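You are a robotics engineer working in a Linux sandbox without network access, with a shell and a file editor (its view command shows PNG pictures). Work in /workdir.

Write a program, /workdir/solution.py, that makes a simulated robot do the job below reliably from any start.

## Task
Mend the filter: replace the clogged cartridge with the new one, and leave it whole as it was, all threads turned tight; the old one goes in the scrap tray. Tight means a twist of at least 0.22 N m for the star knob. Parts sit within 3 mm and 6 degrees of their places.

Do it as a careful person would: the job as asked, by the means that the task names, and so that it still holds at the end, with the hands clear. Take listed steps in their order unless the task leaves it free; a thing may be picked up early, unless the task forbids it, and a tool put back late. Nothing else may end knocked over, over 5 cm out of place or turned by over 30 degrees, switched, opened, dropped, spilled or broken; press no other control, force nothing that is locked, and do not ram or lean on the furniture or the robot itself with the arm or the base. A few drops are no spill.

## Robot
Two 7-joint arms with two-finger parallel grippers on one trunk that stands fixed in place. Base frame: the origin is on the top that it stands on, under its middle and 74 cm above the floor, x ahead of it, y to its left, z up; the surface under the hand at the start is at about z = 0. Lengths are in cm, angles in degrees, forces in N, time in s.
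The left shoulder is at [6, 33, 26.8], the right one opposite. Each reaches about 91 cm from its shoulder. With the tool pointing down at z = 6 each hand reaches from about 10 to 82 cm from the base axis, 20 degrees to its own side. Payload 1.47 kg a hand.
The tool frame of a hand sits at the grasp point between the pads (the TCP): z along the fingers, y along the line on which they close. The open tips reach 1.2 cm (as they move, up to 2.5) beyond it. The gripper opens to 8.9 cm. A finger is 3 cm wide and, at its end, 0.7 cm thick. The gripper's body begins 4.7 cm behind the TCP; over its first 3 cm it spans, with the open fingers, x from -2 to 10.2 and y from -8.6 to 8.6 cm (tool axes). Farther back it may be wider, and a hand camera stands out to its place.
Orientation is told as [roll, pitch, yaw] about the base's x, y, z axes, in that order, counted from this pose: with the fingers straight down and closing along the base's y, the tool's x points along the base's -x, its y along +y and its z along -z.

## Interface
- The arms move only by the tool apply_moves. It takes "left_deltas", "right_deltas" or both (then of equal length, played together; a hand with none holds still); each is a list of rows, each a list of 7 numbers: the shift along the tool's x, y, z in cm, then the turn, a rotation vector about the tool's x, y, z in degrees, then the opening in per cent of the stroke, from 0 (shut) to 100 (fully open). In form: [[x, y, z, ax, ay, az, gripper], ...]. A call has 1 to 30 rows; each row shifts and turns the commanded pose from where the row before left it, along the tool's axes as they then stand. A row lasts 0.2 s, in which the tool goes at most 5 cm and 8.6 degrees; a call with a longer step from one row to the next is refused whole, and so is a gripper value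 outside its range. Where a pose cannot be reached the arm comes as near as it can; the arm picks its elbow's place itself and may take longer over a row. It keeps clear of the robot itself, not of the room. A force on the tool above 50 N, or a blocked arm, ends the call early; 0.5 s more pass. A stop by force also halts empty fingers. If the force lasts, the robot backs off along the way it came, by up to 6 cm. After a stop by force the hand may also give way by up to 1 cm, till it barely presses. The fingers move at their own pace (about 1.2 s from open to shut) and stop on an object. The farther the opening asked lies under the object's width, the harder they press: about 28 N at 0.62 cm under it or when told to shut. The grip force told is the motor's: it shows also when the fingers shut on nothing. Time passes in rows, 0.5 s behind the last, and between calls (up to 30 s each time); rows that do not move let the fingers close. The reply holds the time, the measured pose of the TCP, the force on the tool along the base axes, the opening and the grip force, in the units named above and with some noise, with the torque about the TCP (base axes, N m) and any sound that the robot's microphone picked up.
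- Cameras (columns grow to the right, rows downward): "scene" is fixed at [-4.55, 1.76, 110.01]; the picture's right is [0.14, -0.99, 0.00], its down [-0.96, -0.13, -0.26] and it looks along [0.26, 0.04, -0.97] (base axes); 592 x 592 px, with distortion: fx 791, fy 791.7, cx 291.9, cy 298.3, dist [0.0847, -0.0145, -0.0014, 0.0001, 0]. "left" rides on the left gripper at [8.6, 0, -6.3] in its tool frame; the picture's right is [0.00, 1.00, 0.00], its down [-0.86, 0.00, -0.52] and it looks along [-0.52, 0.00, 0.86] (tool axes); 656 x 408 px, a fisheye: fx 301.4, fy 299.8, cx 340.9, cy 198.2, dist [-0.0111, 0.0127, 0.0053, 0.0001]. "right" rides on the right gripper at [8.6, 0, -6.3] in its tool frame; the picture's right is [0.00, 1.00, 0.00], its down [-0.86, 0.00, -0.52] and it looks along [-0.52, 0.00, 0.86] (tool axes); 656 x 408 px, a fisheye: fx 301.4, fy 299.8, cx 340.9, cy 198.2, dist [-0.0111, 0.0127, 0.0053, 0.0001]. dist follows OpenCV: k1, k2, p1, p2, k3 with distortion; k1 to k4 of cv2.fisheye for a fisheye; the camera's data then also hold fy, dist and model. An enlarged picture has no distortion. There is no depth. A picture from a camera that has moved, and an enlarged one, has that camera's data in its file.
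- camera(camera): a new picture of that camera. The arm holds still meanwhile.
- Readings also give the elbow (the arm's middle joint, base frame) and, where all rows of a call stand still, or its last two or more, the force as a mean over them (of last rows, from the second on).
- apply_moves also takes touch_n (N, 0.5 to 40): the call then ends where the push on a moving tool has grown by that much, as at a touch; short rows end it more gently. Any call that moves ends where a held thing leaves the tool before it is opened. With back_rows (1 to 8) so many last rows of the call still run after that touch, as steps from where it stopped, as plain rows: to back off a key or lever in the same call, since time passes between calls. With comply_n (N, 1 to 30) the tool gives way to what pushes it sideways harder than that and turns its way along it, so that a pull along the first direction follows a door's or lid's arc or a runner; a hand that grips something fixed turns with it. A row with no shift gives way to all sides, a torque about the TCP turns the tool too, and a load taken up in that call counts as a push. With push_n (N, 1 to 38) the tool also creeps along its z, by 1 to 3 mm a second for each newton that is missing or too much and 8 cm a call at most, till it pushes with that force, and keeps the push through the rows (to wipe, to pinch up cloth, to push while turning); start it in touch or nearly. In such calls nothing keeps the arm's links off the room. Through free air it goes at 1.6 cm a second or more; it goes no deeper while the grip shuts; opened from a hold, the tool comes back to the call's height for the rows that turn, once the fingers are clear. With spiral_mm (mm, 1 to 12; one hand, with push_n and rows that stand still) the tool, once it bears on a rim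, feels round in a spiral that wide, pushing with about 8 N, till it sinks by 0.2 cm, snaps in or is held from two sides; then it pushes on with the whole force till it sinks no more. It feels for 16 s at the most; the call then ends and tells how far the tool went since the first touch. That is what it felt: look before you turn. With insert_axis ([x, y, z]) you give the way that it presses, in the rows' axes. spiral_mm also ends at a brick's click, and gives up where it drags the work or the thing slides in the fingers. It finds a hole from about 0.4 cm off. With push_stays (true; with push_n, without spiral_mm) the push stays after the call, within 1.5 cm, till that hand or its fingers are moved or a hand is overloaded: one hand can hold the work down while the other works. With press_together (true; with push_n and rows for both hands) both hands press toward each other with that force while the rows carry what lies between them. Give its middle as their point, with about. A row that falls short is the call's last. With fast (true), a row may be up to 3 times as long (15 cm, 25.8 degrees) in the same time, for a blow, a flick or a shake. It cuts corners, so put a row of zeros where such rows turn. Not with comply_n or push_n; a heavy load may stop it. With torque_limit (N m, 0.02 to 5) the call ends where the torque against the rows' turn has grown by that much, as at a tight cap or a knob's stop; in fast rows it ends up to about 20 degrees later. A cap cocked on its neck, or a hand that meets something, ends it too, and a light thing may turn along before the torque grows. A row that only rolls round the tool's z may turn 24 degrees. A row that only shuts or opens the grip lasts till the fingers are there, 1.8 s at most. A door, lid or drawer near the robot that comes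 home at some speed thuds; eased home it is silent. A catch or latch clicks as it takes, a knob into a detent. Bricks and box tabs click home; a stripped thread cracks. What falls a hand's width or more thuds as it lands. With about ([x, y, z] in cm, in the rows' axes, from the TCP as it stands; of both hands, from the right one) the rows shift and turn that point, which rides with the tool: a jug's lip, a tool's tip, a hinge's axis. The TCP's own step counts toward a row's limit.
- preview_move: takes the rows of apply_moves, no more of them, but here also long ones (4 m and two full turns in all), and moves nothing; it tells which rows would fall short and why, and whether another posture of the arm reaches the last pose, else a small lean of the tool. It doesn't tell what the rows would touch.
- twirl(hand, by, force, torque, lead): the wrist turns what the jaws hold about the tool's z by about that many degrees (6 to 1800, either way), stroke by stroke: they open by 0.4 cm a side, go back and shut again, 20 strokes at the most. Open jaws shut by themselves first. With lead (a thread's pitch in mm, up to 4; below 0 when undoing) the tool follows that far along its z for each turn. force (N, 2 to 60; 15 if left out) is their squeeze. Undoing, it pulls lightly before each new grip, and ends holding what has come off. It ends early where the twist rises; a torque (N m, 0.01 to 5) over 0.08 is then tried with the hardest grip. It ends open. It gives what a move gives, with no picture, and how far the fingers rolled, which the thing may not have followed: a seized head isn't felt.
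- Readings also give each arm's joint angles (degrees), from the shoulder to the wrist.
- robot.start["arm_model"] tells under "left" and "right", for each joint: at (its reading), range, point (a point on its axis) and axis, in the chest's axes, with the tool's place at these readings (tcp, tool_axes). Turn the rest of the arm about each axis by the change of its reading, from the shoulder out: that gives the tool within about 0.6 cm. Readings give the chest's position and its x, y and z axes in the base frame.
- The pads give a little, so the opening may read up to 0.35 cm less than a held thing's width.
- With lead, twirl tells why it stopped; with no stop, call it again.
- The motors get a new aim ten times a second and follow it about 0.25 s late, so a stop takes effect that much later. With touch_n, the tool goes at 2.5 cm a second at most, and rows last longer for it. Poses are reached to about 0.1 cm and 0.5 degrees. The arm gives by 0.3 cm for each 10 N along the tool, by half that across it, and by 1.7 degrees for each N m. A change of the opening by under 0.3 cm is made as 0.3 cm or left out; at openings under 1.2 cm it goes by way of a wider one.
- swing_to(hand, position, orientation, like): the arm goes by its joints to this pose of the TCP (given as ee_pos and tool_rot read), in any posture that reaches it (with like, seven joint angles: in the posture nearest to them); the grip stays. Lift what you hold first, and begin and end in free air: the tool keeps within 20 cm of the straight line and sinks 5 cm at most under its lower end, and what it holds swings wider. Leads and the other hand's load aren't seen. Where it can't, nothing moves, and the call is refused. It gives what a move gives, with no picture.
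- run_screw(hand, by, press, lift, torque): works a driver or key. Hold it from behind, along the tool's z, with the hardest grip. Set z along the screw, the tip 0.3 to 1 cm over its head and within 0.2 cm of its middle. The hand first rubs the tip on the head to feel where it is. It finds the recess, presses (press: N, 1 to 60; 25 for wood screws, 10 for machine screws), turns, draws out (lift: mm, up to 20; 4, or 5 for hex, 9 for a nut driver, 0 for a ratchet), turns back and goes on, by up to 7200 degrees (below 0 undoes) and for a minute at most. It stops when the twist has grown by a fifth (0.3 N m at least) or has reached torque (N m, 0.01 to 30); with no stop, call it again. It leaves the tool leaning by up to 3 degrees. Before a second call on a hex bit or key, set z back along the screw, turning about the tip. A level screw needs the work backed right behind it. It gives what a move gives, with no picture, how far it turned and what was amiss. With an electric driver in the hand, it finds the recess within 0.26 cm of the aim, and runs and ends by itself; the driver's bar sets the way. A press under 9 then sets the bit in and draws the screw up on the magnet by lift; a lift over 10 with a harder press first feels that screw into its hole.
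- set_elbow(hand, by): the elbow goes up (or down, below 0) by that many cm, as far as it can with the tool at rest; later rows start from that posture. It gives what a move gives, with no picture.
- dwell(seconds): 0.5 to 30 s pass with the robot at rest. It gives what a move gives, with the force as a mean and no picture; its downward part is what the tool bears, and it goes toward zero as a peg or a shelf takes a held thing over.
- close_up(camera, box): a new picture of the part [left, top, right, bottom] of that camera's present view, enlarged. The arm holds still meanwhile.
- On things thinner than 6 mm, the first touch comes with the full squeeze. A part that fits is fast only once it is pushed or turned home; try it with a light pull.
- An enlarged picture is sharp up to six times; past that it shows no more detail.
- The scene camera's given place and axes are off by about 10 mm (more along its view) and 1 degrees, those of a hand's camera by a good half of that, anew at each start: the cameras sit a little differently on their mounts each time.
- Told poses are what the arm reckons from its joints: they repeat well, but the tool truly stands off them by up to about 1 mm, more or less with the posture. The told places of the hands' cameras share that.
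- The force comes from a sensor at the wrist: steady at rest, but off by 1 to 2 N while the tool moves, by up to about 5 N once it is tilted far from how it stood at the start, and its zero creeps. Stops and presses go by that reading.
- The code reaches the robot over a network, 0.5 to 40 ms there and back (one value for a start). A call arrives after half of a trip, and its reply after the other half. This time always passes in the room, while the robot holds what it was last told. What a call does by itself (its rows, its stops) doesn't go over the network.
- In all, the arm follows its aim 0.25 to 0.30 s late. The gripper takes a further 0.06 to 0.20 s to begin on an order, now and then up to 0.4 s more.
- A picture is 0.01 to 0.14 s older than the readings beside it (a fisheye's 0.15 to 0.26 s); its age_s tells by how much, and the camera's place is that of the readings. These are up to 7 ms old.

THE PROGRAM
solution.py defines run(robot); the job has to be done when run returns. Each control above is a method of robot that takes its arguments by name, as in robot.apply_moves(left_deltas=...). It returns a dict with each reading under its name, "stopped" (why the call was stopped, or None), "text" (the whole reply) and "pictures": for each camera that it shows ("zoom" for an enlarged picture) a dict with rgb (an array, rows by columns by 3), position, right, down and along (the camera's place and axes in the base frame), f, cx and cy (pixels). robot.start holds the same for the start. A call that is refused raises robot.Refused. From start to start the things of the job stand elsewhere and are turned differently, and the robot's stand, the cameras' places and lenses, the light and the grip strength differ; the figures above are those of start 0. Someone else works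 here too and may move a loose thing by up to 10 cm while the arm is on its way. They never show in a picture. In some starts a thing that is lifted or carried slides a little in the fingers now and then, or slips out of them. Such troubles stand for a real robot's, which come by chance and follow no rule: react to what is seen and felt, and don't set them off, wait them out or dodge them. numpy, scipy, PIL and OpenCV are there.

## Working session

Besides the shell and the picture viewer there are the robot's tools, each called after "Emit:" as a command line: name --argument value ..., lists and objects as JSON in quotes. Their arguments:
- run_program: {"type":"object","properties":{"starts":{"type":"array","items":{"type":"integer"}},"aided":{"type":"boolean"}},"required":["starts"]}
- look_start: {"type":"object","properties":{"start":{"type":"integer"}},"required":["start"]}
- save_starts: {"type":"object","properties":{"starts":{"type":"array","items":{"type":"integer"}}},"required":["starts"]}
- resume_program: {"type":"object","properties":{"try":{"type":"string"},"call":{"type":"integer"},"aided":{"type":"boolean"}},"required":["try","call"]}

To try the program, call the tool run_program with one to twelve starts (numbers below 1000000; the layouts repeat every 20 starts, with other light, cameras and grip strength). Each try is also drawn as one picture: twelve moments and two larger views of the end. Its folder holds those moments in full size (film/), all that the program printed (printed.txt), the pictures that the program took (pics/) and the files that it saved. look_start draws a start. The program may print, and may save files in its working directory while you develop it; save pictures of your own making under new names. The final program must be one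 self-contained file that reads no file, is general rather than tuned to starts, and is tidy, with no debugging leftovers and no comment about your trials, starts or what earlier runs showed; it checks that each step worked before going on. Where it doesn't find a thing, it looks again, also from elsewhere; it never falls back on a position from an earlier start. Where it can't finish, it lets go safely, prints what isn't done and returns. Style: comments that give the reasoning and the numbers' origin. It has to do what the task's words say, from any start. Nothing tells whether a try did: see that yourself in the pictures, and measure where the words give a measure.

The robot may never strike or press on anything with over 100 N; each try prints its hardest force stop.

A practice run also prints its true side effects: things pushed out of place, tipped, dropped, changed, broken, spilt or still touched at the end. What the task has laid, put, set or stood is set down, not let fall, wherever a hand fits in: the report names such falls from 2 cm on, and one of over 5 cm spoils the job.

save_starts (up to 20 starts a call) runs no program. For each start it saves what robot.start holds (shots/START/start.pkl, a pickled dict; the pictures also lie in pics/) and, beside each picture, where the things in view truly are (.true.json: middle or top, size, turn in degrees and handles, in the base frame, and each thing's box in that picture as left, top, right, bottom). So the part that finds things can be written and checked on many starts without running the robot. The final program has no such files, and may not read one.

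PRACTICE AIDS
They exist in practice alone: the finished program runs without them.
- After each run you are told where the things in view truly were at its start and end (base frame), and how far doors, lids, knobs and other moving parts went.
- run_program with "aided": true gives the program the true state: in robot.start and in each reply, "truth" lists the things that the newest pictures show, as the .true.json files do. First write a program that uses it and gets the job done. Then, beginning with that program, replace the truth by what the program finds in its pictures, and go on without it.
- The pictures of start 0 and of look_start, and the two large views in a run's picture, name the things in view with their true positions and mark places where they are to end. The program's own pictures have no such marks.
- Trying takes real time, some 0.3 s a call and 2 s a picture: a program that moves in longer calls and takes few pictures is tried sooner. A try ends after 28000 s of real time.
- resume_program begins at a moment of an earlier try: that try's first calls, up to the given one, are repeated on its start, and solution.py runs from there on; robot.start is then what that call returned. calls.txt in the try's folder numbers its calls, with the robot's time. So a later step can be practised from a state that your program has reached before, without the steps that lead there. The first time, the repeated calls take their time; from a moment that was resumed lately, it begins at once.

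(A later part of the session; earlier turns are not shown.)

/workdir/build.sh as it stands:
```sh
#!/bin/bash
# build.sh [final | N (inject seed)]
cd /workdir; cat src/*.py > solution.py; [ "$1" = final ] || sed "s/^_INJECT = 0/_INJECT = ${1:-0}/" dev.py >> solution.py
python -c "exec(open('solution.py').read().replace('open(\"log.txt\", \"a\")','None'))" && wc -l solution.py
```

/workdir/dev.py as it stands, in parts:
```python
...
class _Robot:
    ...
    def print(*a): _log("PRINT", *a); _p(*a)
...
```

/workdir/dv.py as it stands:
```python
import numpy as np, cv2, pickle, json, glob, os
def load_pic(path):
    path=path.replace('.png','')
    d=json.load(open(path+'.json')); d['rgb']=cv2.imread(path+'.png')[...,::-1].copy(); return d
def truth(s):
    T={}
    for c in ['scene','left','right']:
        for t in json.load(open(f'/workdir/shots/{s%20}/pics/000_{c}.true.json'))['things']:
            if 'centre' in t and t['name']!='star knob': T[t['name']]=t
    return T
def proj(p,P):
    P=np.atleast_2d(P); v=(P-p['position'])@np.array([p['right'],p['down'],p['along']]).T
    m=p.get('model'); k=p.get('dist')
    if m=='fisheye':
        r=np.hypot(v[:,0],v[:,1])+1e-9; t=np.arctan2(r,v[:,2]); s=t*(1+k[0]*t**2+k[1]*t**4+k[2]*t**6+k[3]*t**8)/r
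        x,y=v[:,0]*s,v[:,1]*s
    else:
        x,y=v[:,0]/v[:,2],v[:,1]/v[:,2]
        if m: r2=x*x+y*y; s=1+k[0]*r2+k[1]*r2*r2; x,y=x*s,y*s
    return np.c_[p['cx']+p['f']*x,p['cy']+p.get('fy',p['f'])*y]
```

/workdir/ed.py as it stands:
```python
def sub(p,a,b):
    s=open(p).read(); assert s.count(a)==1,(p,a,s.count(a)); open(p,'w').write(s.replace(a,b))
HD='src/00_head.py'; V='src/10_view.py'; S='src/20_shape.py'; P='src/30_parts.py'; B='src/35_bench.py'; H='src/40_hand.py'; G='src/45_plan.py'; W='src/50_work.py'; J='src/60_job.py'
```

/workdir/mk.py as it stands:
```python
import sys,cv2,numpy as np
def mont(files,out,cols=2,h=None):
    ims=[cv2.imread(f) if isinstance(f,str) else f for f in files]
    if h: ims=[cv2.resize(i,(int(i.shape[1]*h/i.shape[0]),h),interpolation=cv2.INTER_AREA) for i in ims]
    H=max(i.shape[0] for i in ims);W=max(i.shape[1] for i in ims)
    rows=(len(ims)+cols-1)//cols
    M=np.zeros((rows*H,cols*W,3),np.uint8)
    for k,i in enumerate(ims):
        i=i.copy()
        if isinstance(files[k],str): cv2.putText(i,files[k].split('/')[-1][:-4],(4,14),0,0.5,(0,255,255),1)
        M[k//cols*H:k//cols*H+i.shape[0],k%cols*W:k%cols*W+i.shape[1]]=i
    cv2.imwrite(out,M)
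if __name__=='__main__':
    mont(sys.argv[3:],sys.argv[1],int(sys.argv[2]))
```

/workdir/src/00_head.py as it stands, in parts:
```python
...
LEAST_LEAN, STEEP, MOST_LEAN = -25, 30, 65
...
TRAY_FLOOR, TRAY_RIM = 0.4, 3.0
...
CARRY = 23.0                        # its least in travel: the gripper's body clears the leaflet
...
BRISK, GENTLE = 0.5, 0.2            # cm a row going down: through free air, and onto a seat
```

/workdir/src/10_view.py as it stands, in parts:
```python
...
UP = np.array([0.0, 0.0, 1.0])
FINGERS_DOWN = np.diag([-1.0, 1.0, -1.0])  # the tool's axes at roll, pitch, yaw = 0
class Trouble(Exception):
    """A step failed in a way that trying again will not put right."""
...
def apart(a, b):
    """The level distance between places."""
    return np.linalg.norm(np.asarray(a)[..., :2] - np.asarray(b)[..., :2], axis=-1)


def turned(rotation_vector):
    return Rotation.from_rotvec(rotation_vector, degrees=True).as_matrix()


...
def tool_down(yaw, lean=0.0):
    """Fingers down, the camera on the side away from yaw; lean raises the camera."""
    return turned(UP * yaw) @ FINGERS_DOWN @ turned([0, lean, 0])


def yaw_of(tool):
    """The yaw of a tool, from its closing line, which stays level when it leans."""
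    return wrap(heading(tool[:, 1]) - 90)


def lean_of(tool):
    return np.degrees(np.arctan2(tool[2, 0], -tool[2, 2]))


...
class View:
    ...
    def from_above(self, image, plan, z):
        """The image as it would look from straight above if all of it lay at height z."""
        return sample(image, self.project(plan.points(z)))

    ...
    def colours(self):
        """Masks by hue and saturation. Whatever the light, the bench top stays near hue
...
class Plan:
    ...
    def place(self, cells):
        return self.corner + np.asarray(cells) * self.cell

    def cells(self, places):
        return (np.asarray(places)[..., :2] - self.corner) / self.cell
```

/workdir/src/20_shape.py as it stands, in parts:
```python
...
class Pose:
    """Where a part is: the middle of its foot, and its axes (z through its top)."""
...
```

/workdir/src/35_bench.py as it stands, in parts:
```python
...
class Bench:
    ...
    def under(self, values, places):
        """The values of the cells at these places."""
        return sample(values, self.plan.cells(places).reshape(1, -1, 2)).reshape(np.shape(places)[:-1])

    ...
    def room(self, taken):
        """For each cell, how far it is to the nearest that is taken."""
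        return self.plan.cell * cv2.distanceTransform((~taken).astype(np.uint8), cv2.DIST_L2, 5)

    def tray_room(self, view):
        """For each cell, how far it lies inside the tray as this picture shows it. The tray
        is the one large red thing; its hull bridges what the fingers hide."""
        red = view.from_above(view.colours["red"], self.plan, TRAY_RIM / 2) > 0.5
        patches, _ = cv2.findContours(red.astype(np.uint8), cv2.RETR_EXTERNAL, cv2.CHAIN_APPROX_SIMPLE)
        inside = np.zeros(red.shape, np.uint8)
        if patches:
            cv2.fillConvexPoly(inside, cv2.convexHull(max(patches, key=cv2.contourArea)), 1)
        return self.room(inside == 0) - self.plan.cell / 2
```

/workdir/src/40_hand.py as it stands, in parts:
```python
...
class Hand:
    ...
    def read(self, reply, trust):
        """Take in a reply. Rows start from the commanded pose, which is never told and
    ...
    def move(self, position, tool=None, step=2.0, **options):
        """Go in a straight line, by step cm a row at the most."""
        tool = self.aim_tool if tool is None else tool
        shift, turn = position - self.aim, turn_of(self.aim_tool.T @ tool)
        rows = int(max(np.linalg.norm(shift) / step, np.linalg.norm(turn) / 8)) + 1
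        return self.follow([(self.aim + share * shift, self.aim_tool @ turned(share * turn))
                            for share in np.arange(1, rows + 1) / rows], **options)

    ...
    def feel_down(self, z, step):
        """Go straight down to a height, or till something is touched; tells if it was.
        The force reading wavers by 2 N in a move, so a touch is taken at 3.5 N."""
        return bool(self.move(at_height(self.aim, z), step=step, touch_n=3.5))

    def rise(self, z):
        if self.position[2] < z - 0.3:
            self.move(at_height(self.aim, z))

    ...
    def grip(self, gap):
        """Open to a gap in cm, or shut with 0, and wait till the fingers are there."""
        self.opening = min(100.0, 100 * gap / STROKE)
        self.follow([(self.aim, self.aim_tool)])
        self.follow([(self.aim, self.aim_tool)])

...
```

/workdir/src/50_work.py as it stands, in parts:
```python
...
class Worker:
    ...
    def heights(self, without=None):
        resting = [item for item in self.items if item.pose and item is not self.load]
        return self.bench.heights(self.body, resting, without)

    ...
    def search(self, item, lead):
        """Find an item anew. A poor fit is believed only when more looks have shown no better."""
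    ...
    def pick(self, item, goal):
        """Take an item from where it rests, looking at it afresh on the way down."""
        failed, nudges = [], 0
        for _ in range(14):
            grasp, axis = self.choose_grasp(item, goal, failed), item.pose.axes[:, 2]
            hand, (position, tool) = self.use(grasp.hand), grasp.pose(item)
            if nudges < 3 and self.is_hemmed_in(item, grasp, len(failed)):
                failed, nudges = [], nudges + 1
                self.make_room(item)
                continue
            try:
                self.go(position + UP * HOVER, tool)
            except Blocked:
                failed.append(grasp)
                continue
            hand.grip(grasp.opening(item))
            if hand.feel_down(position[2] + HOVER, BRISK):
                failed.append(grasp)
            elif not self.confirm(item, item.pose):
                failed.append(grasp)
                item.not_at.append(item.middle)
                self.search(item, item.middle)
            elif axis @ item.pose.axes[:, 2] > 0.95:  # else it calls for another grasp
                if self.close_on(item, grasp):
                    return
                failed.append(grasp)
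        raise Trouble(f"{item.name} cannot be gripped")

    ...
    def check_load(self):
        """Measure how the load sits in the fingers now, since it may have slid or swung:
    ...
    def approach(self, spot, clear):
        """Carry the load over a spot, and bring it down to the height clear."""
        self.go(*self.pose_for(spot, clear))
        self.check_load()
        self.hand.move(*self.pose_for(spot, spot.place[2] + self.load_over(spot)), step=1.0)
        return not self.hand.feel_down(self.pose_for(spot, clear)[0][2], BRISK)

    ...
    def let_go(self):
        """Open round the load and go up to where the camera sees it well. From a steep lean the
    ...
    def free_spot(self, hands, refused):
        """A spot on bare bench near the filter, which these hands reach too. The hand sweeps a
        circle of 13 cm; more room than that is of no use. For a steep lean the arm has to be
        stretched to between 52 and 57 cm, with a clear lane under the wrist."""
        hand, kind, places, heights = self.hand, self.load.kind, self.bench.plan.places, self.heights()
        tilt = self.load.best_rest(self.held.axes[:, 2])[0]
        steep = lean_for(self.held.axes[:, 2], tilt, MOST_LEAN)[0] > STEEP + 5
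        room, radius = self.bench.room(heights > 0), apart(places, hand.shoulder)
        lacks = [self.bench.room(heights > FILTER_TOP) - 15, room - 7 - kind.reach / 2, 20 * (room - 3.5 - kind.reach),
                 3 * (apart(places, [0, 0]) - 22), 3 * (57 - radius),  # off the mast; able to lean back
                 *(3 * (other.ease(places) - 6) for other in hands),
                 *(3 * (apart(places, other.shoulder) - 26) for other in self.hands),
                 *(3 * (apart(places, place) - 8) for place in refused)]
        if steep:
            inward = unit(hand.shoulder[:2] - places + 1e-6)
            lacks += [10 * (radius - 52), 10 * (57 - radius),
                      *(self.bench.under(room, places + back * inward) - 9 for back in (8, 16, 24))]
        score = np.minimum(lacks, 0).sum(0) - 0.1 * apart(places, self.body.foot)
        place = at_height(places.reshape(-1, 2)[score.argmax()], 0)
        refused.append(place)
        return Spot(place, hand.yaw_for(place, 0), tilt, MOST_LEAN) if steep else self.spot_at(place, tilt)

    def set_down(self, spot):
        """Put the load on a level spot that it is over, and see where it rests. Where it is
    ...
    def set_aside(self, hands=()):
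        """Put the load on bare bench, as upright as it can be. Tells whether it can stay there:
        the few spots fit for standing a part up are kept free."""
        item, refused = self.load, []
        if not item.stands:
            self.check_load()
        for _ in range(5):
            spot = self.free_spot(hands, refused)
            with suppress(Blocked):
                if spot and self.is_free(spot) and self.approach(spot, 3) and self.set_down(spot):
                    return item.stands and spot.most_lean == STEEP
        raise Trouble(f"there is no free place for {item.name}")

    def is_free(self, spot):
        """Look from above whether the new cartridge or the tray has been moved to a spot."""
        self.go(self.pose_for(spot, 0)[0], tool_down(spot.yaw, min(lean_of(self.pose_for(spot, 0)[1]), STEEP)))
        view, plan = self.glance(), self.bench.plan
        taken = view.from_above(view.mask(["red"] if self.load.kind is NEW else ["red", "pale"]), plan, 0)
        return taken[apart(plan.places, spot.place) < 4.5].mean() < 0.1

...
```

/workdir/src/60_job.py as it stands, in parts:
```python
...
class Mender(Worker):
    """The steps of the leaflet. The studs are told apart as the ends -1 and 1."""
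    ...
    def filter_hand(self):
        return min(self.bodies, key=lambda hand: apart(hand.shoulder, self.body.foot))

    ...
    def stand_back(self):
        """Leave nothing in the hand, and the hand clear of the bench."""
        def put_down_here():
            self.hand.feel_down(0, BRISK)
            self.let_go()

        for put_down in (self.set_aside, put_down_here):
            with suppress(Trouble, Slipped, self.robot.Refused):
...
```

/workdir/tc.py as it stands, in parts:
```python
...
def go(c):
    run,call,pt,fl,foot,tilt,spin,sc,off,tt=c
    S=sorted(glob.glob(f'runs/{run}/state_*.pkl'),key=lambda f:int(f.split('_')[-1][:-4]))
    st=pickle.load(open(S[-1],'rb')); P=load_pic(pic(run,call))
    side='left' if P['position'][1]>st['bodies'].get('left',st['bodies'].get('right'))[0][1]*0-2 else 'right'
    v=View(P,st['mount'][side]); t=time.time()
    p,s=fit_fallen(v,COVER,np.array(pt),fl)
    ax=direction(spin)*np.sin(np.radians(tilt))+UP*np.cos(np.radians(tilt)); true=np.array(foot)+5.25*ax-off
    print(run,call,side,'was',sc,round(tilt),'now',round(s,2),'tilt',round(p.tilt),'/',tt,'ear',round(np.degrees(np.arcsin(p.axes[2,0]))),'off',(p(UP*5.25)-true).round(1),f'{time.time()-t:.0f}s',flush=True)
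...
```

```bash
cd /workdir && cat mkres.py dl.py | head -80; ls *.py; grep -h "free_spot" runs/036_start1*/log.txt | sed 's/.*-> //' | head -40 | tr '\n' ' '
```

```text
"""mkres.py RUN CALL body.py -> solution.py for a resume: rebuilds the Mender's state."""
import sys,glob,re,base64,pickle,zlib,os
for f in sorted(glob.glob('/workdir/src/*.py')): exec(open(f).read())
from dv import *
run_,call,body=sys.argv[1],int(sys.argv[2]),sys.argv[3]
S=[f for f in glob.glob(f'runs/{run_}/state_*.pkl') if int(f.split('_')[-1][:-4])<=call]
if S: st=pickle.load(open(max(S,key=lambda f:int(f.split('_')[-1][:-4])),'rb'))
else:
    L=open(f'runs/{run_}/log.txt').read().split('\n'); st={'mount':{},'bodies':{},'items':[None]*5,'hand':None}
    pics=sorted(glob.glob(f'runs/{run_}/pics/*.png')); b=Bench()
    for l in L:
        m=re.search(r'p(\d+) +calibrate -> None P\[(.*?)\] tilt 0.0 spin (\S+) \[(.*)\]',l)
        if m:
            side=[p for p in pics[int(m[1]):] if 'zoom' not in p][0].split('_')[-1][:-4]
            st['mount'][side]=np.array(m[4].split(),float); st['bodies'][side]=(eval(m[2]),turned(UP*float(m[3])))
        m=re.search(r'spot_tray.*True (\[.*\])',l)
        if m: st['tray']=np.array(eval(m[1]))
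    for p in [p for p in pics[4:40] if 'zoom' not in p][:9]: b.survey(View(load_pic(p),st['mount'][p.split('_')[-1][:-4]]))
    st['bare'],st['red']=b.bare,b.red
blob=base64.b64encode(zlib.compress(pickle.dumps(st))).decode()
src=''.join(open(f).read() for f in sorted(glob.glob('src/*.py')))+open('dev.py').read()
src+=f'''
import base64,zlib
def _run(robot):
    st=_pk.loads(zlib.decompress(base64.b64decode("{blob}")))
    _S["n"]={call}
    lens=_pk.loads(zlib.decompress(base64.b64decode(_LENS)))
    robot.start=dict(robot.start); robot.start["pictures"]={{s:lens[s][0] for s in lens}}
    if "arm_model" not in robot.start: robot.start["arm_model"]=_pk.loads(zlib.decompress(base64.b64decode(_ARM)))
    robot.start["pictures"]["scene"]={{"position":[_S["n"]]}}; m=Mender(robot); H={{h.side:h for h in m.hands}}
    for s,h in H.items():
        h.lens,h.lens_tool=lens[s]
        h.lens["rgb"]=np.zeros((408,656,3),np.uint8)
        if s in st["mount"]: h.mount=st["mount"][s]
        if s in st["bodies"]: m.body=m.bodies[h]=Pose(*st["bodies"][s])
    m.bench.bare,m.bench.red,m.tray=st["bare"],st["red"],st["tray"]
    for it,p in zip(m.items,st["items"]): it.pose=p and Pose(*p)
    m.hand=H.get(st["hand"])
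    body(m,H,robot)
'''
lens={}
s0=pickle.load(open(f'shots/{int(run_.split("start")[1])%20}/start.pkl','rb'))
if 'lens' in st: lens=st['lens']
else:
    class R: start=s0
    for s in('left','right'):
        h=Hand(R,s); lens[s]=({k:v for k,v in h.lens.items() if k!='rgb'},h.lens_tool)
src+='_ARM="'+base64.b64encode(zlib.compress(pickle.dumps(st.get('arm',s0['arm_model'])))).decode()+'"\n'
src+='_LENS="'+base64.b64encode(zlib.compress(pickle.dumps(lens))).decode()+'"\n'+open(body).read()
open('solution.py','w').write(src)
import glob,time
for f in sorted(glob.glob('/workdir/src/[0-3]*.py')): exec(open(f).read())
from dv import *
from mk import mont
def overlay(view,shape,pose,gamma=0.6,im=None,col=(0,0,255),r=20):
    if im is None: im=(255*(view.rgb/255.)**gamma).astype(np.uint8)[...,::-1].copy()
    _,px,n=shape.outline(view,pose)
    for p in px: cv2.circle(im,(int(round(p[0]*16)),int(round(p[1]*16))),r,col,-1,cv2.LINE_AA,4)
    return im
KINDS={'a star knob':KNOB,'the cover':COVER,'the clogged cartridge':OLD,'the new cartridge':NEW}
NAMES={'a star knob':'star knob','the cover':'filter cover','the clogged cartridge':'clogged cartridge','the new cartridge':'cartridge'}
def drops():
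    for s in (0,2,3,6,8,13):
        D=pickle.load(open(f'/workdir/runs/021_start{s}/data.pkl','rb'))
        for i,d in enumerate(D):
            c=[x for x in d['truth'] or [] if x['name']==NAMES[d['item']] and 'centre' in x and apart(x['centre'],d['near'])<3]
            if d['near'][2]>-5 and c:
                d['true']=min(c,key=lambda x:apart(x['centre'],d['near'])); d['tag']=f'{s}:{i}'
                yield d,View(d['pic'],d['mount']),KINDS[d['item']]
cal.py
d1.py
dev.py
dl.py
dv.py
e1.py
e2.py
e3.py
e4.py
e5.py
e6.py
e7.py
e8.py
ed.py
exp1.py
g1.py
g2.py
g3.py
geo.py
hs.py
hv.py
k1.py
lib0.py
mk.py
mkres.py
mont.py
ov.py
p1.py
p2.py
p3.py
p4.py
pc.py
r1.py
reach.py
sc.py
sl.py
solution.py
t1.py
t10.py
t11.py
t2.py
t3.py
t4.py
t5.py
t6.py
t7.py
t8.py
t9.py
tc.py
tf.py
th.py
th2.py
th3.py
th4.py
th5.py
th6.py
th7.py
th8.py
S([46.0, 34.0, 0.0] yaw -179 tilt 0 most 30)  S([30.0, 44.0, 0.0] yaw -155 tilt 0 most 30)  S([60.0, 35.0, 0.0] yaw -178 tilt 0 most 30)  S([53.0, -20.0, 0.0] yaw 135 tilt 0 most 30)  S([37.0, -13.0, 0.0] yaw -67 tilt 0 most 30)  S([33.0, 1.0, 0.0] yaw -128 tilt 0 most 30)  S([36.0, 13.0, 0.0] yaw -123 tilt 0 most 30)  S([29.0, -47.0, 0.0] yaw 149 tilt 0 most 30)  S([47.0, -48.0, 0.0] yaw 160 tilt 0 most 30)  S([36.0, -5.0, 0.0] yaw 128 tilt 0 most 30)  S([32.0, 28.0, 0.0] yaw 169 tilt 0 most 30)  S([31.0, 42.0, 0.0] yaw -160 tilt 0 most 30)  S([31.0, 42.0, 0.0] yaw -160 tilt 0 most 30)  S([57.0, 46.0, 0.0] yaw -166 tilt 0 most 65)  S([31.0, 42.0, 0.0] yaw -160 tilt 0 most 30)  S([36.0, -7.0, 0.0] yaw 127 tilt 0 most 30)  S([32.0, 39.0, 0.0] yaw -167 tilt 0 most 30)  S([45.0, 46.0, 0.0] yaw -162 tilt 0 most 30)  S([45.0, 46.0, 0.0] yaw -162 tilt 0 most 30)  S([26.0, 52.0, 0.0] yaw -136 tilt 0 most 30)  S([39.0, 52.0, 0.0] yaw -150 tilt 0 most 30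)  S([19.0, 56.0, 0.0] yaw -119 tilt 0 most 30)  S([49.0, 53.0, 0.0] yaw -155 tilt 0 most 30)  S([45.0, 46.0, 0.0] yaw -162 tilt 0 most 30)  S([26.0, 52.0, 0.0] yaw -136 tilt 0 most 30)  S([39.0, 52.0, 0.0] yaw -150 tilt 0 most 30)  S([34.0, 19.0, 0.0] yaw -167 tilt 0 most 30)  S([32.0, 30.0, 0.0] yaw 173 tilt 0 most 30)  S([45.0, 37.0, 0.0] yaw -174 tilt 0 most 30)  S([20.0, -11.0, 0.0] yaw -62 tilt 0 most 30)  S([20.0, -11.0, 0.0] yaw 108 tilt 0 most 30)  S([20.0, -11.0, 0.0] yaw -62 tilt 0 most 30)  S([20.0, -11.0, 0.0] yaw 108 tilt 0 most 30)  S([20.0, -11.0, 0.0] yaw -62 tilt 0 most 30)  S([20.0, -11.0, 0.0] yaw 108 tilt 0 most 30)  S([20.0, -11.0, 0.0] yaw -62 tilt 0 most 30)  S([20.0, -11.0, 0.0] yaw 108 tilt 0 most 30)  S([20.0, -11.0, 0.0] yaw -62 tilt 0 most 30)  S([20.0, -11.0, 0.0] yaw 108 tilt 0 most 30)  S([36.0, 28.0, 0.0] yaw 171 tilt 0 most 30)  
```

```bash
cd /workdir && cat > e3.py <<'EOF'
from ed import *
sub(B,'''    def tray_room(self, view):
        """For each cell, how far it lies inside the tray as this picture shows it. The tray
        is the one large red thing; its hull bridges what the fingers hide."""
        red = view.from_above(view.colours["red"], self.plan, TRAY_RIM / 2) > 0.5
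        patches, _ = cv2.findContours(red.astype(np.uint8), cv2.RETR_EXTERNAL, cv2.CHAIN_APPROX_SIMPLE)
        inside = np.zeros(red.shape, np.uint8)
        if patches:
            cv2.fillConvexPoly(inside, cv2.convexHull(max(patches, key=cv2.contourArea)), 1)
        return self.room(inside == 0) - self.plan.cell / 2
''','''    def depth_in(self, cells):
        """For each cell, how far it lies inside the hull of the largest patch of these. The
        hull bridges what the fingers or the things on it hide."""
        patches, _ = cv2.findContours(cells.astype(np.uint8), cv2.RETR_EXTERNAL, cv2.CHAIN_APPROX_SIMPLE)
        inside = np.zeros(cells.shape, np.uint8)
        if patches:
            cv2.fillConvexPoly(inside, cv2.convexHull(max(patches, key=cv2.contourArea)), 1)
        return self.room(inside == 0) - self.plan.cell / 2

    def tray_room(self, view):
        """How far each cell lies inside the tray, the one large red thing, in this picture."""
        return self.depth_in(view.from_above(view.colours["red"], self.plan, TRAY_RIM / 2) > 0.5)
''')
sub(W,'''                 3 * (apart(places, [0, 0]) - 22), 3 * (57 - radius),  # off the mast; able to lean back
''','''                 3 * (apart(places, [0, 0]) - 22), 3 * (57 - radius),  # off the mast; able to lean back
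                 EDGE * (self.bench.depth_in(self.bench.bare) - 30),  # a part that falls may roll far
''')
EOF
python e3.py; cat > fs.py <<'EOF'
import glob,pickle,sys,re
for f in sorted(glob.glob('/workdir/src/*.py')): exec(open(f).read())
from mk import mont
def mender(run,which=0):
    S=sorted(glob.glob(f'runs/{run}/state_*.pkl'),key=lambda f:int(f.split('_')[-1][:-4]))
    st=[s for s in (pickle.load(open(f,'rb')) for f in S[:6]) if s['tray'] is not None and s['items'][2]][which]
    class R: start=pickle.load(open(f'shots/{int(run.split("start")[1])%20}/start.pkl','rb'))
    m=Mender(R); H={h.side:h for h in m.hands}
    for s in st['bodies']: m.body=m.bodies[H[s]]=Pose(*st['bodies'][s])
    m.bench.bare,m.bench.red,m.tray=st["bare"],st["red"],st["tray"]
    for it,p in zip(m.items,st["items"]): it.pose=p and Pose(*p)
    m.hand=m.filter_hand(); return m
if __name__=='__main__':
  L=[]
  for run in [f'036_start{n}' for n in range(100,112)]+[r.split('/')[1] for n in range(12,20) for r in sorted(glob.glob(f'runs/03*_start{n}'))[-1:]]:
    out=[]
    for EDGE,col in ((0,(0,0,255)),(float(sys.argv[1]),(0,255,0))):
        m=mender(run); h=m.heights()
        if EDGE==0:
            d=m.bench.depth_in(m.bench.bare)
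            im=cv2.cvtColor((255-8*h).astype(np.uint8),cv2.COLOR_GRAY2BGR); im[(d>0)&(d<1.2)]=(255,0,0); im[(d>30)&(d<31)]=(255,200,100)
            im=cv2.resize(im,None,fx=3,fy=3,interpolation=0)
        for it in (m.knobs[-1],m.knobs[1],m.cover):
            m.load=it; m.held=Pose([0,0,it.kind.grip.height],FINGERS_DOWN); m.hand.load_width=it.kind.grip.width
            s=m.free_spot((),[]); it.pose=Pose(s.place,turned(UP*s.yaw)); m.load=None
            cv2.circle(im,tuple((3*m.bench.plan.cells(s.place)+1).astype(int)),int(3*min(it.kind.reach,4))+(EDGE>0)*2,col,1)
            out.append(f'({s.place[0]:.0f},{s.place[1]:.0f})e{m.bench.under(d,s.place):.0f}r{m.bench.under(m.bench.room(m.heights(without=it)>0),s.place):.0f}')
        out.append('|')
    print(run,*out); im=np.ascontiguousarray(im.transpose(1,0,2)[::-1,::-1][60:380]); cv2.putText(im,run[9:],(5,25),0,0.8,(0,255,255),2); L.append(im)
  cv2.imwrite('v/a.png',np.vstack([np.hstack(L[i:i+4]) for i in range(0,20,4)]))
EOF
python fs.py 0.5
```

```text
036_start100 (46,34)e30r8 (30,45)e36r8 (60,35)e16r11 | (46,34)e30r8 (30,45)e36r8 (44,48)e32r11 |
036_start101 (53,-20)e20r8 (37,-13)e28r8 (33,1)e40r12 | (36,-1)e40r8 (36,-12)e28r8 (22,-2)e30r11 |
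036_start102 (36,13)e40r8 (29,-46)e18r8 (43,-49)e14r11 | (36,13)e40r8 (41,4)e36r6 (46,-48)e16r11 |
036_start103 (36,-5)e34r8 (32,28)e38r8 (31,42)e26r11 | (36,-5)e34r8 (32,28)e38r8 (38,41)e28r11 |
036_start104 (36,-7)e40r8 (32,39)e38r8 (45,46)e32r11 | (36,-7)e40r8 (32,39)e38r8 (45,46)e32r11 |
036_start105 (34,19)e40r8 (32,30)e34r8 (45,37)e26r11 | (34,19)e40r8 (32,30)e34r8 (45,37)e26r11 |
036_start106 (36,28)e40r8 (31,-6)e38r8 (31,42)e38r11 | (36,28)e40r8 (31,-6)e38r8 (31,42)e38r11 |
036_start107 (36,28)e40r8 (41,8)e34r7 (39,42)e36r11 | (36,28)e40r8 (41,8)e34r7 (39,42)e36r11 |
036_start108 (38,7)e34r8 (37,-5)e34r8 (40,21)e32r11 | (38,7)e34r8 (37,-5)e34r8 (40,21)e32r11 |
036_start109 (36,23)e40r8 (35,-8)e42r7 (47,38)e30r11 | (36,23)e40r8 (35,-8)e42r7 (47,38)e30r11 |
036_start110 (32,27)e36r8 (43,26)e34r8 (31,41)e22r11 | (32,27)e36r8 (43,26)e34r8 (52,37)e26r11 |
036_start111 (31,43)e26r13 (25,53)e16r8 (39,55)e14r11 | (31,40)e28r12 (31,25)e38r8 (24,53)e16r11 |
032_start12 (36,29)e36r8 (46,36)e28r9 (31,43)e22r12 | (36,29)e36r8 (32,18)e38r6 (49,37)e28r12 |
034_start13 (43,35)e32r8 (32,39)e38r8 (57,38)e18r11 | (43,35)e32r8 (32,39)e38r8 (43,49)e32r11 |
035_start14 (34,30)e34r8 (44,36)e28r8 (30,44)e20r11 | (34,30)e34r8 (44,35)e28r8 (30,44)e20r11 |
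035_start15 (36,23)e40r8 (32,34)e35r8 (48,31)e28r11 | (36,23)e40r8 (32,34)e35r8 (46,33)e30r11 |
035_start16 (41,-10)e36r8 (39,14)e38r6 (32,38)e26r11 | (41,-10)e36r8 (39,14)e38r6 (40,37)e26r11 |
035_start17 (24,14)e36r7 (46,-32)e26r8 (44,-46)e19r11 | (24,14)e36r7 (44,-37)e28r8 (55,-47)e16r11 |
035_start19 (34,19)e40r8 (34,30)e34r8 (46,39)e24r11 | (34,19)e40r8 (34,30)e34r8 (47,38)e26r12 |Traceback (most recent call last):
  File "/workdir/fs.py", line 30, in <module>
    cv2.imwrite('v/a.png',np.vstack([np.hstack(L[i:i+4]) for i in range(0,20,4)]))
                          ~~~~~~~~~^^^^^^^^^^^^^^^^^^^^^^^^^^^^^^^^^^^^^^^^^^^^^^
    return _nx.concatenate(arrs, 0, dtype=dtype, casting=casting)
           ~~~~~~~~~~~~~~~^^^^^^^^^^^^^^^^^^^^^^^^^^^^^^^^^^^^^^^
ValueError: all the input array dimensions except for the concatenation axis must match exactly, but along dimension 1, the array at index 0 has size 1740 and the array at index 4 has size 1305
```

```bash
cd /workdir && sed -i 's/  cv2.imwrite.*/  L+=[L[0]*0]*(20-len(L)); cv2.imwrite("v\/a.png",np.vstack([np.hstack(L[i:i+4]) for i in range(0,20,4)]))/' fs.py && python fs.py 0.25 | awk '$2$3$4!=$6$7$8'
```

```text
036_start100 (46,34)e30r8 (30,45)e36r8 (60,35)e16r11 | (46,34)e30r8 (30,45)e36r8 (44,48)e32r11 |
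036_start101 (53,-20)e20r8 (37,-13)e28r8 (33,1)e40r12 | (36,-1)e40r8 (36,-12)e28r8 (22,-2)e30r11 |
036_start102 (36,13)e40r8 (29,-46)e18r8 (43,-49)e14r11 | (36,13)e40r8 (41,4)e36r6 (46,-48)e16r11 |
036_start103 (36,-5)e34r8 (32,28)e38r8 (31,42)e26r11 | (36,-5)e34r8 (32,28)e38r8 (38,41)e28r11 |
036_start110 (32,27)e36r8 (43,26)e34r8 (31,41)e22r11 | (32,27)e36r8 (43,26)e34r8 (52,37)e26r11 |
036_start111 (31,43)e26r13 (25,53)e16r8 (39,55)e14r11 | (31,40)e28r12 (31,25)e38r8 (24,53)e16r11 |
032_start12 (36,29)e36r8 (46,36)e28r9 (31,43)e22r12 | (36,29)e36r8 (32,18)e38r6 (49,37)e28r12 |
034_start13 (43,35)e32r8 (32,39)e38r8 (57,38)e18r11 | (43,35)e32r8 (32,39)e38r8 (43,49)e32r11 |
035_start14 (34,30)e34r8 (44,36)e28r8 (30,44)e20r11 | (34,30)e34r8 (44,35)e28r8 (30,44)e20r11 |
035_start15 (36,23)e40r8 (32,34)e35r8 (48,31)e28r11 | (36,23)e40r8 (32,34)e35r8 (46,33)e30r11 |
035_start16 (41,-10)e36r8 (39,14)e38r6 (32,38)e26r11 | (41,-10)e36r8 (39,14)e38r6 (40,37)e26r11 |
035_start17 (24,14)e36r7 (46,-32)e26r8 (44,-46)e19r11 | (24,14)e36r7 (45,-35)e26r8 (42,-49)e16r11 |
```

```bash
cd /workdir && sed -i 's/self.bench.depth_in(self.bench.bare) - 30)/self.bench.depth_in(self.bench.bare) - 26)/' src/50_work.py && python fs.py 0.25 | awk '$2$3$4!=$6$7$8'
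```

```text
036_start100 (46,34)e30r8 (30,45)e36r8 (60,35)e16r11 | (46,34)e30r8 (30,45)e36r8 (44,48)e32r11 |
036_start101 (53,-20)e20r8 (37,-13)e28r8 (33,1)e40r12 | (37,-13)e28r8 (36,-1)e40r8 (27,11)e30r12 |
036_start102 (36,13)e40r8 (29,-46)e18r8 (43,-49)e14r11 | (36,13)e40r8 (41,4)e36r6 (46,-48)e16r11 |
036_start110 (32,27)e36r8 (43,26)e34r8 (31,41)e22r11 | (32,27)e36r8 (43,26)e34r8 (52,37)e26r11 |
036_start111 (31,43)e26r13 (25,53)e16r8 (39,55)e14r11 | (31,42)e26r13 (31,25)e38r8 (22,54)e14r11 |
034_start13 (43,35)e32r8 (32,39)e38r8 (57,38)e18r11 | (43,35)e32r8 (32,39)e38r8 (43,49)e32r11 |
035_start16 (41,-10)e36r8 (39,14)e38r6 (32,38)e26r11 | (41,-10)e36r8 (39,14)e38r6 (40,37)e26r11 |
```

```bash
cd /workdir && ./tl 036_start110 330 560 60 'elbow|^#[0-9]+ +p[0-9]+ +(fl|fit_held|pick\(|set_aside\(|set_down\(|lower\(|let_go\()'
```

```text
#330 fs (P[31.03, 41.01, 0.0] spin -162, 0.77) 
#332 fd(10.80, 0.50) -> False [30.99, 41.04, 10.8] gap 4.93
#334 fs (P[31.06, 41.0, 0.0] spin -162, 0.66) 
#341 close True 
#341 fit_load(0, 2.40, 10.90)
#342 STOP apply_moves stopped in row 7 (left hand): the held thing left the tool; the commanded pose is now the measured one
#342 !! fit_load Slipped 
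#344 search(cover, [30.97, 40.94, 24.09])
#350 ff[30.2, 40.8, 8.1] (P[30.13, 40.69, -0.07] tilt 1.2 spin 18, 0.75) TRUE filter off [0.02, -0.1, -0.12] tilt 0
#350 cg (left h10.8 turn 0 lean 0) 
#354 fd(18.23, 0.50) -> False [30.15, 40.9, 18.16] gap 3.91
#356 fs (P[30.14, 40.88, 0.0] spin -162, 0.75) 
#358 fd(10.80, 0.50) -> False [30.09, 40.86, 10.73] gap 3.91
#360 fs (P[30.14, 40.88, 0.0] spin -162, 0.66) 
#367 close True 
#367 fit_load(0, 2.40, 10.90)
#372 fh 0.69 
#372 check_load() -> True held P[-0.12, -0.08, 10.84] tilt 179.7 spin -180 lean 0.1 gap 2.48
#374 fd(21.76, 0.50) -> False [29.05, 1.96, 21.79] gap 2.48
#376 fh 0.70 
#376 check_load() -> True held P[-0.13, -0.08, 10.87] tilt 179.6 spin -180 lean 0.3 gap 2.48
#376 well_held() -> True 
#380 fd(12.68, 0.20) -> True [28.98, 1.95, 13.27] gap 2.48
#382 fh 0.71 
#382 check_load() -> True held P[-0.23, -0.29, 10.85] tilt 178.4 spin -180 lean 0.7 gap 2.48
#382 lower -> -0.09 
#382 fit_load -> True 
#387 fs (P[29.1, 2.1, 2.39] spin 90, 0.78) 
#387 is_seated(cover, 0, 2.40) -> True 
#387 screw_knob_on(1, alone=True)
#387 cg (left h2.8 turn 180 lean 0) 
#392 fd(10.30, 0.50) -> False [42.85, 26.05, 10.17] gap 5.77
#394 fs (P[42.97, 26.01, 0.0] spin -131, 0.92) 
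#396 fd(2.80, 0.50) -> False [42.96, 26.02, 2.73] gap 5.77
#398 fs (P[42.93, 26.02, 0.0] spin -131, 0.89) 
#405 close True 
#405 fit_load(1, 11.20, 14.00)
#409 fh 0.81 
#409 check_load() -> True held P[0.02, -0.07, 2.75] tilt 179.3 spin 131 lean -0.7 gap 3.29
#411 fd(16.75, 0.50) -> False [29.0, 8.19, 16.76] gap 3.29
#413 fh 0.82 
#413 check_load() -> True held P[-0.01, -0.05, 2.75] tilt 179.8 spin 130 lean -0.1 gap 3.29
#413 well_held() -> True 
#415 fd(13.35, 0.20) -> True [28.97, 8.21, 14.0] gap 3.29
#417 fh 0.81 
#417 check_load() -> True held P[0.06, -0.08, 2.72] tilt 179.1 spin 131 lean -0.9 gap 3.29
#417 lower -> 0.07 
#417 fit_load -> True 
#424 twirl(1800, 0.35) -> [28.94, 8.25, 13.67] gap 4.87 rolled 1020.0
#425 twirl(1800, 0.35) -> [28.92, 8.25, 13.41] gap 4.84 rolled 900.0
#426 twirl(1800, 0.35) -> the twist at the wrist rose to the torque asked for [28.99, 8.24, 13.26] gap 4.87 rolled 309.0
#427 twirl(-110, torque=0.80) -> [28.93, 8.2, 13.32] gap 4.84 rolled -110.0
#430 fs (P[29.06, 8.23, 10.56] spin 103, 0.91) 
#430 is_seated(second, 1, 10.50) -> True 
#430 screw_knob_on(-1, alone=False)
#430 cg (left h2.8 turn 160 lean 0) 
#435 fd(10.30, 0.50) -> False [31.99, 27.03, 10.2] gap 5.77
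#437 fs (P[32.01, 27.0, 0.0] spin -126, 0.91) 
#439 fd(2.80, 0.50) -> False [31.95, 27.04, 2.73] gap 5.77
#441 fs (P[31.48, 26.29, 0.0] spin -124, 0.23) 
```

```bash
cd /workdir && sed -i 's/EDGE \* (self.bench.depth_in(self.bench.bare) - 26),  # a part that falls may roll far/(self.bench.depth_in(self.bench.bare) - 26) \/ 4,  # what falls may bounce off the bench/' src/50_work.py && ./tl 036_start110 441 560 40 'elbow|^#[0-9]+ +p[0-9]+ +(fl|fit_held|pick\(|set_aside\(|set_down\(|lower\(|let_go\()'; ./tl 036_start111 320 400 30 'elbow|^#[0-9]+ +p[0-9]+ +(fl|fit_held|pick\(|set_aside\(|set_down\(|lower\(|let_go\()'
```

```text
#441 fs (P[31.48, 26.29, 0.0] spin -124, 0.23) 
#442 close False 
#442 cg (left h2.8 turn 200 lean 0) 
#447 fd(10.30, 0.50) -> False [32.03, 27.1, 10.23] gap 5.77
#449 fs (P[32.06, 28.25, 0.0] spin -109, 0.09) 
#449 search(first, [32.01, 27.0, 2.0])
#455 ff[30.2, 32.0, 3.0] (P[30.03, 32.13, 0.08] tilt 0.4 spin -7, 0.95) TRUE star k off [0.02, 0.02, 0.08] tilt 0
#455 cg (left h2.8 turn 240 lean 15) 
#459 fd(10.48, 0.50) -> False [30.03, 32.21, 10.31] gap 5.77
#461 fs (P[30.01, 32.09, 0.0] spin 174, 0.91) 
#466 fd(2.90, 0.50) -> False [29.97, 32.08, 2.93] gap 5.77
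#468 fs (P[29.99, 32.09, 0.0] spin 174, 0.88) 
#472 close True 
#472 fit_load(-1, 11.20, 14.00)
#472 free ([40.0, 23.0, 0.0] yaw 164 tilt 0 most 30) 
#479 fh 0.90 
#479 check_load() -> True held P[-0.67, -0.0, 2.82] tilt 165.6 spin -113 lean 14.4 gap 3.35
#482 fd(5.90, 0.50) -> False [39.98, 23.04, 6.05] gap 3.35
#484 fh 0.89 
#484 check_load() -> True held P[-0.64, -0.02, 2.85] tilt 165.7 spin -113 lean 14.3 gap 3.35
#486 fd(2.32, 0.20) -> True [39.88, 22.92, 2.95] gap 3.35
#488 fh 0.86 
#488 check_load() -> True held P[-0.66, -0.03, 2.82] tilt 165.6 spin -113 lean 14.4 gap 3.35
#488 lower -> 0.02 
#493 fs (P[39.93, 23.01, 0.0] spin 97, 0.94) 
#493 set_down -> True 
#493 set_aside -> True 
#493 fit_load -> False 
#493 cg (left h2.8 turn 160 lean 0) 
#498 fd(10.30, 0.50) -> False [39.9, 23.04, 10.22] gap 5.8
#500 fs (P[39.91, 23.03, 0.0] spin 98, 0.88) 
#502 fd(2.80, 0.50) -> False [39.95, 23.05, 2.76] gap 5.8
#504 fs (P[39.95, 23.01, 0.0] spin 97, 0.86) 
#511 close True 
#511 fit_load(-1, 11.20, 14.00)
#515 fh 0.81 
#515 check_load() -> True held P[-0.1, -0.04, 2.81] tilt 179.8 spin -117 lean -0.2 gap 3.35
#517 fd(16.81, 0.50) -> False [29.07, -4.29, 16.89] gap 3.35
#519 fh 0.81 
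#519 check_load() -> True held P[-0.13, -0.06, 2.77] tilt 179.9 spin -117 lean 0.0 gap 3.35
#321 fd(8.42, 0.50) -> False [31.08, 24.89, 8.42] gap 4.87
#323 fh 0.66 
#323 check_load() -> True held P[1.46, -0.03, 5.21] tilt 164.5 spin -100 lean -15.5 gap 4.87
#326 fd(4.83, 0.20) -> True [31.06, 24.93, 5.55] gap 4.87
#328 fh 0.73 
#328 check_load() -> True held P[1.55, -0.03, 5.16] tilt 164.4 spin -100 lean -15.6 gap 4.87
#328 lower -> 0.14 
#333 fs (P[31.01, 24.96, 0.0] spin -177, 0.86) 
#333 set_down -> True 
#333 set_aside -> True 
#333 fit_load -> False 
#333 cg (left h5.5 turn 260 lean 0) 
#338 fd(13.00, 0.50) -> False [31.07, 24.99, 12.84] gap 7.36
#340 fs (P[30.99, 24.98, 0.0] spin -177, 0.91) 
#342 fd(5.50, 0.50) -> False [31.04, 24.98, 5.47] gap 7.36
#344 fs (P[31.0, 24.94, 0.0] spin -177, 0.74) 
#351 close True 
#351 fit_load(0, 3.00, 6.50)
#356 fh 0.76 
#356 check_load() -> True held P[-0.01, -0.0, 5.49] tilt 179.4 spin -103 lean 0.4 gap 4.93
#358 fd(12.01, 0.50) -> False [28.91, 7.07, 11.98] gap 4.93
#360 fh 0.76 
#360 check_load() -> True held P[-0.07, -0.0, 5.5] tilt 179.5 spin -103 lean 0.4 gap 4.93
#360 well_held() -> True 
#365 fd(7.91, 0.20) -> True [28.95, 7.03, 8.57] gap 4.93
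#367 fh 0.74 
#367 check_load() -> True held P[-0.03, 0.03, 5.46] tilt 179.6 spin -103 lean 0.3 gap 4.93
#367 lower -> 0.09 
#367 fit_load -> True 
#372 fs (P[28.88, 7.09, 3.04] spin 13, 0.84) 
```

```bash
cd /workdir && cat > e4.py <<'EOF'
from ed import *
sub(W,'''                failed.append(grasp)
                item.not_at.append(item.middle)
                self.search(item, item.middle)
''','''                item.not_at.append(item.middle)
                self.search(item, item.middle)
                failed = failed + [grasp] if apart(item.middle, item.not_at[-1]) < 2 else []
''')
sub(W,'''        item, refused = self.load, []
        if not item.stands:
            self.check_load()
        for _ in range(5):
            spot = self.free_spot(hands, refused)
            with suppress(Blocked):
                if spot and self.is_free(spot) and self.approach(spot, 3) and self.set_down(spot):
                    return item.stands and spot.most_lean == STEEP
        raise Trouble(f"there is no free place for {item.name}")
''','''        item, refused, misses = self.load, [], 0
        if not item.stands:
            self.check_load()
        for _ in range(8):
            spot = self.free_spot(hands, refused)
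            with suppress(Blocked):
                if not (spot and self.is_free(spot)):
                    continue
                if misses == 2:  # then it is the load that is not where it seems to be
                    self.put_down_by_touch()
                    self.search(item, spot.place)
                    return False
                if self.approach(spot, 3) and self.set_down(spot):
                    return item.stands and spot.most_lean == STEEP
                misses += 1
        raise Trouble(f"there is no free place for {item.name}")

    def put_down_by_touch(self):
        """Lower the load right here till it touches, however it may sit in the fingers."""
        hand = self.hand
        hand.rise(CARRY)
        hand.move(hand.aim, tool_down(yaw_of(hand.tool), min(lean_of(hand.tool), STEEP)))
        hand.feel_down(0, GENTLE)
        self.let_go()
''')
sub(J,'''        def put_down_here():
            self.hand.feel_down(0, BRISK)
            self.let_go()

        for put_down in (self.set_aside, put_down_here):''','''        for put_down in (self.set_aside, self.put_down_by_touch):''')
EOF
python e4.py && ./build.sh && cat ev
```

```text
1875 solution.py
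#!/bin/bash
# events of a run number
for d in /workdir/runs/$1_start*; do r=$(basename $d); echo "== $r $(tail -1 $d/log.txt | cut -c1-60)"; /workdir/lg $r ${2:-150} | grep -E "INJECT|STOP|SOUND|PRINT|nudge\(|search\(|search_tray\(|well_held\(\) -> False|check_load\(\) -> False|fit_load -> False|set_down -> False|is_seated.*False|close_on.*False|Traceback|!! (swing|pick|fd)" | grep -v "it sank and bears" | head -${3:-14}; done
```

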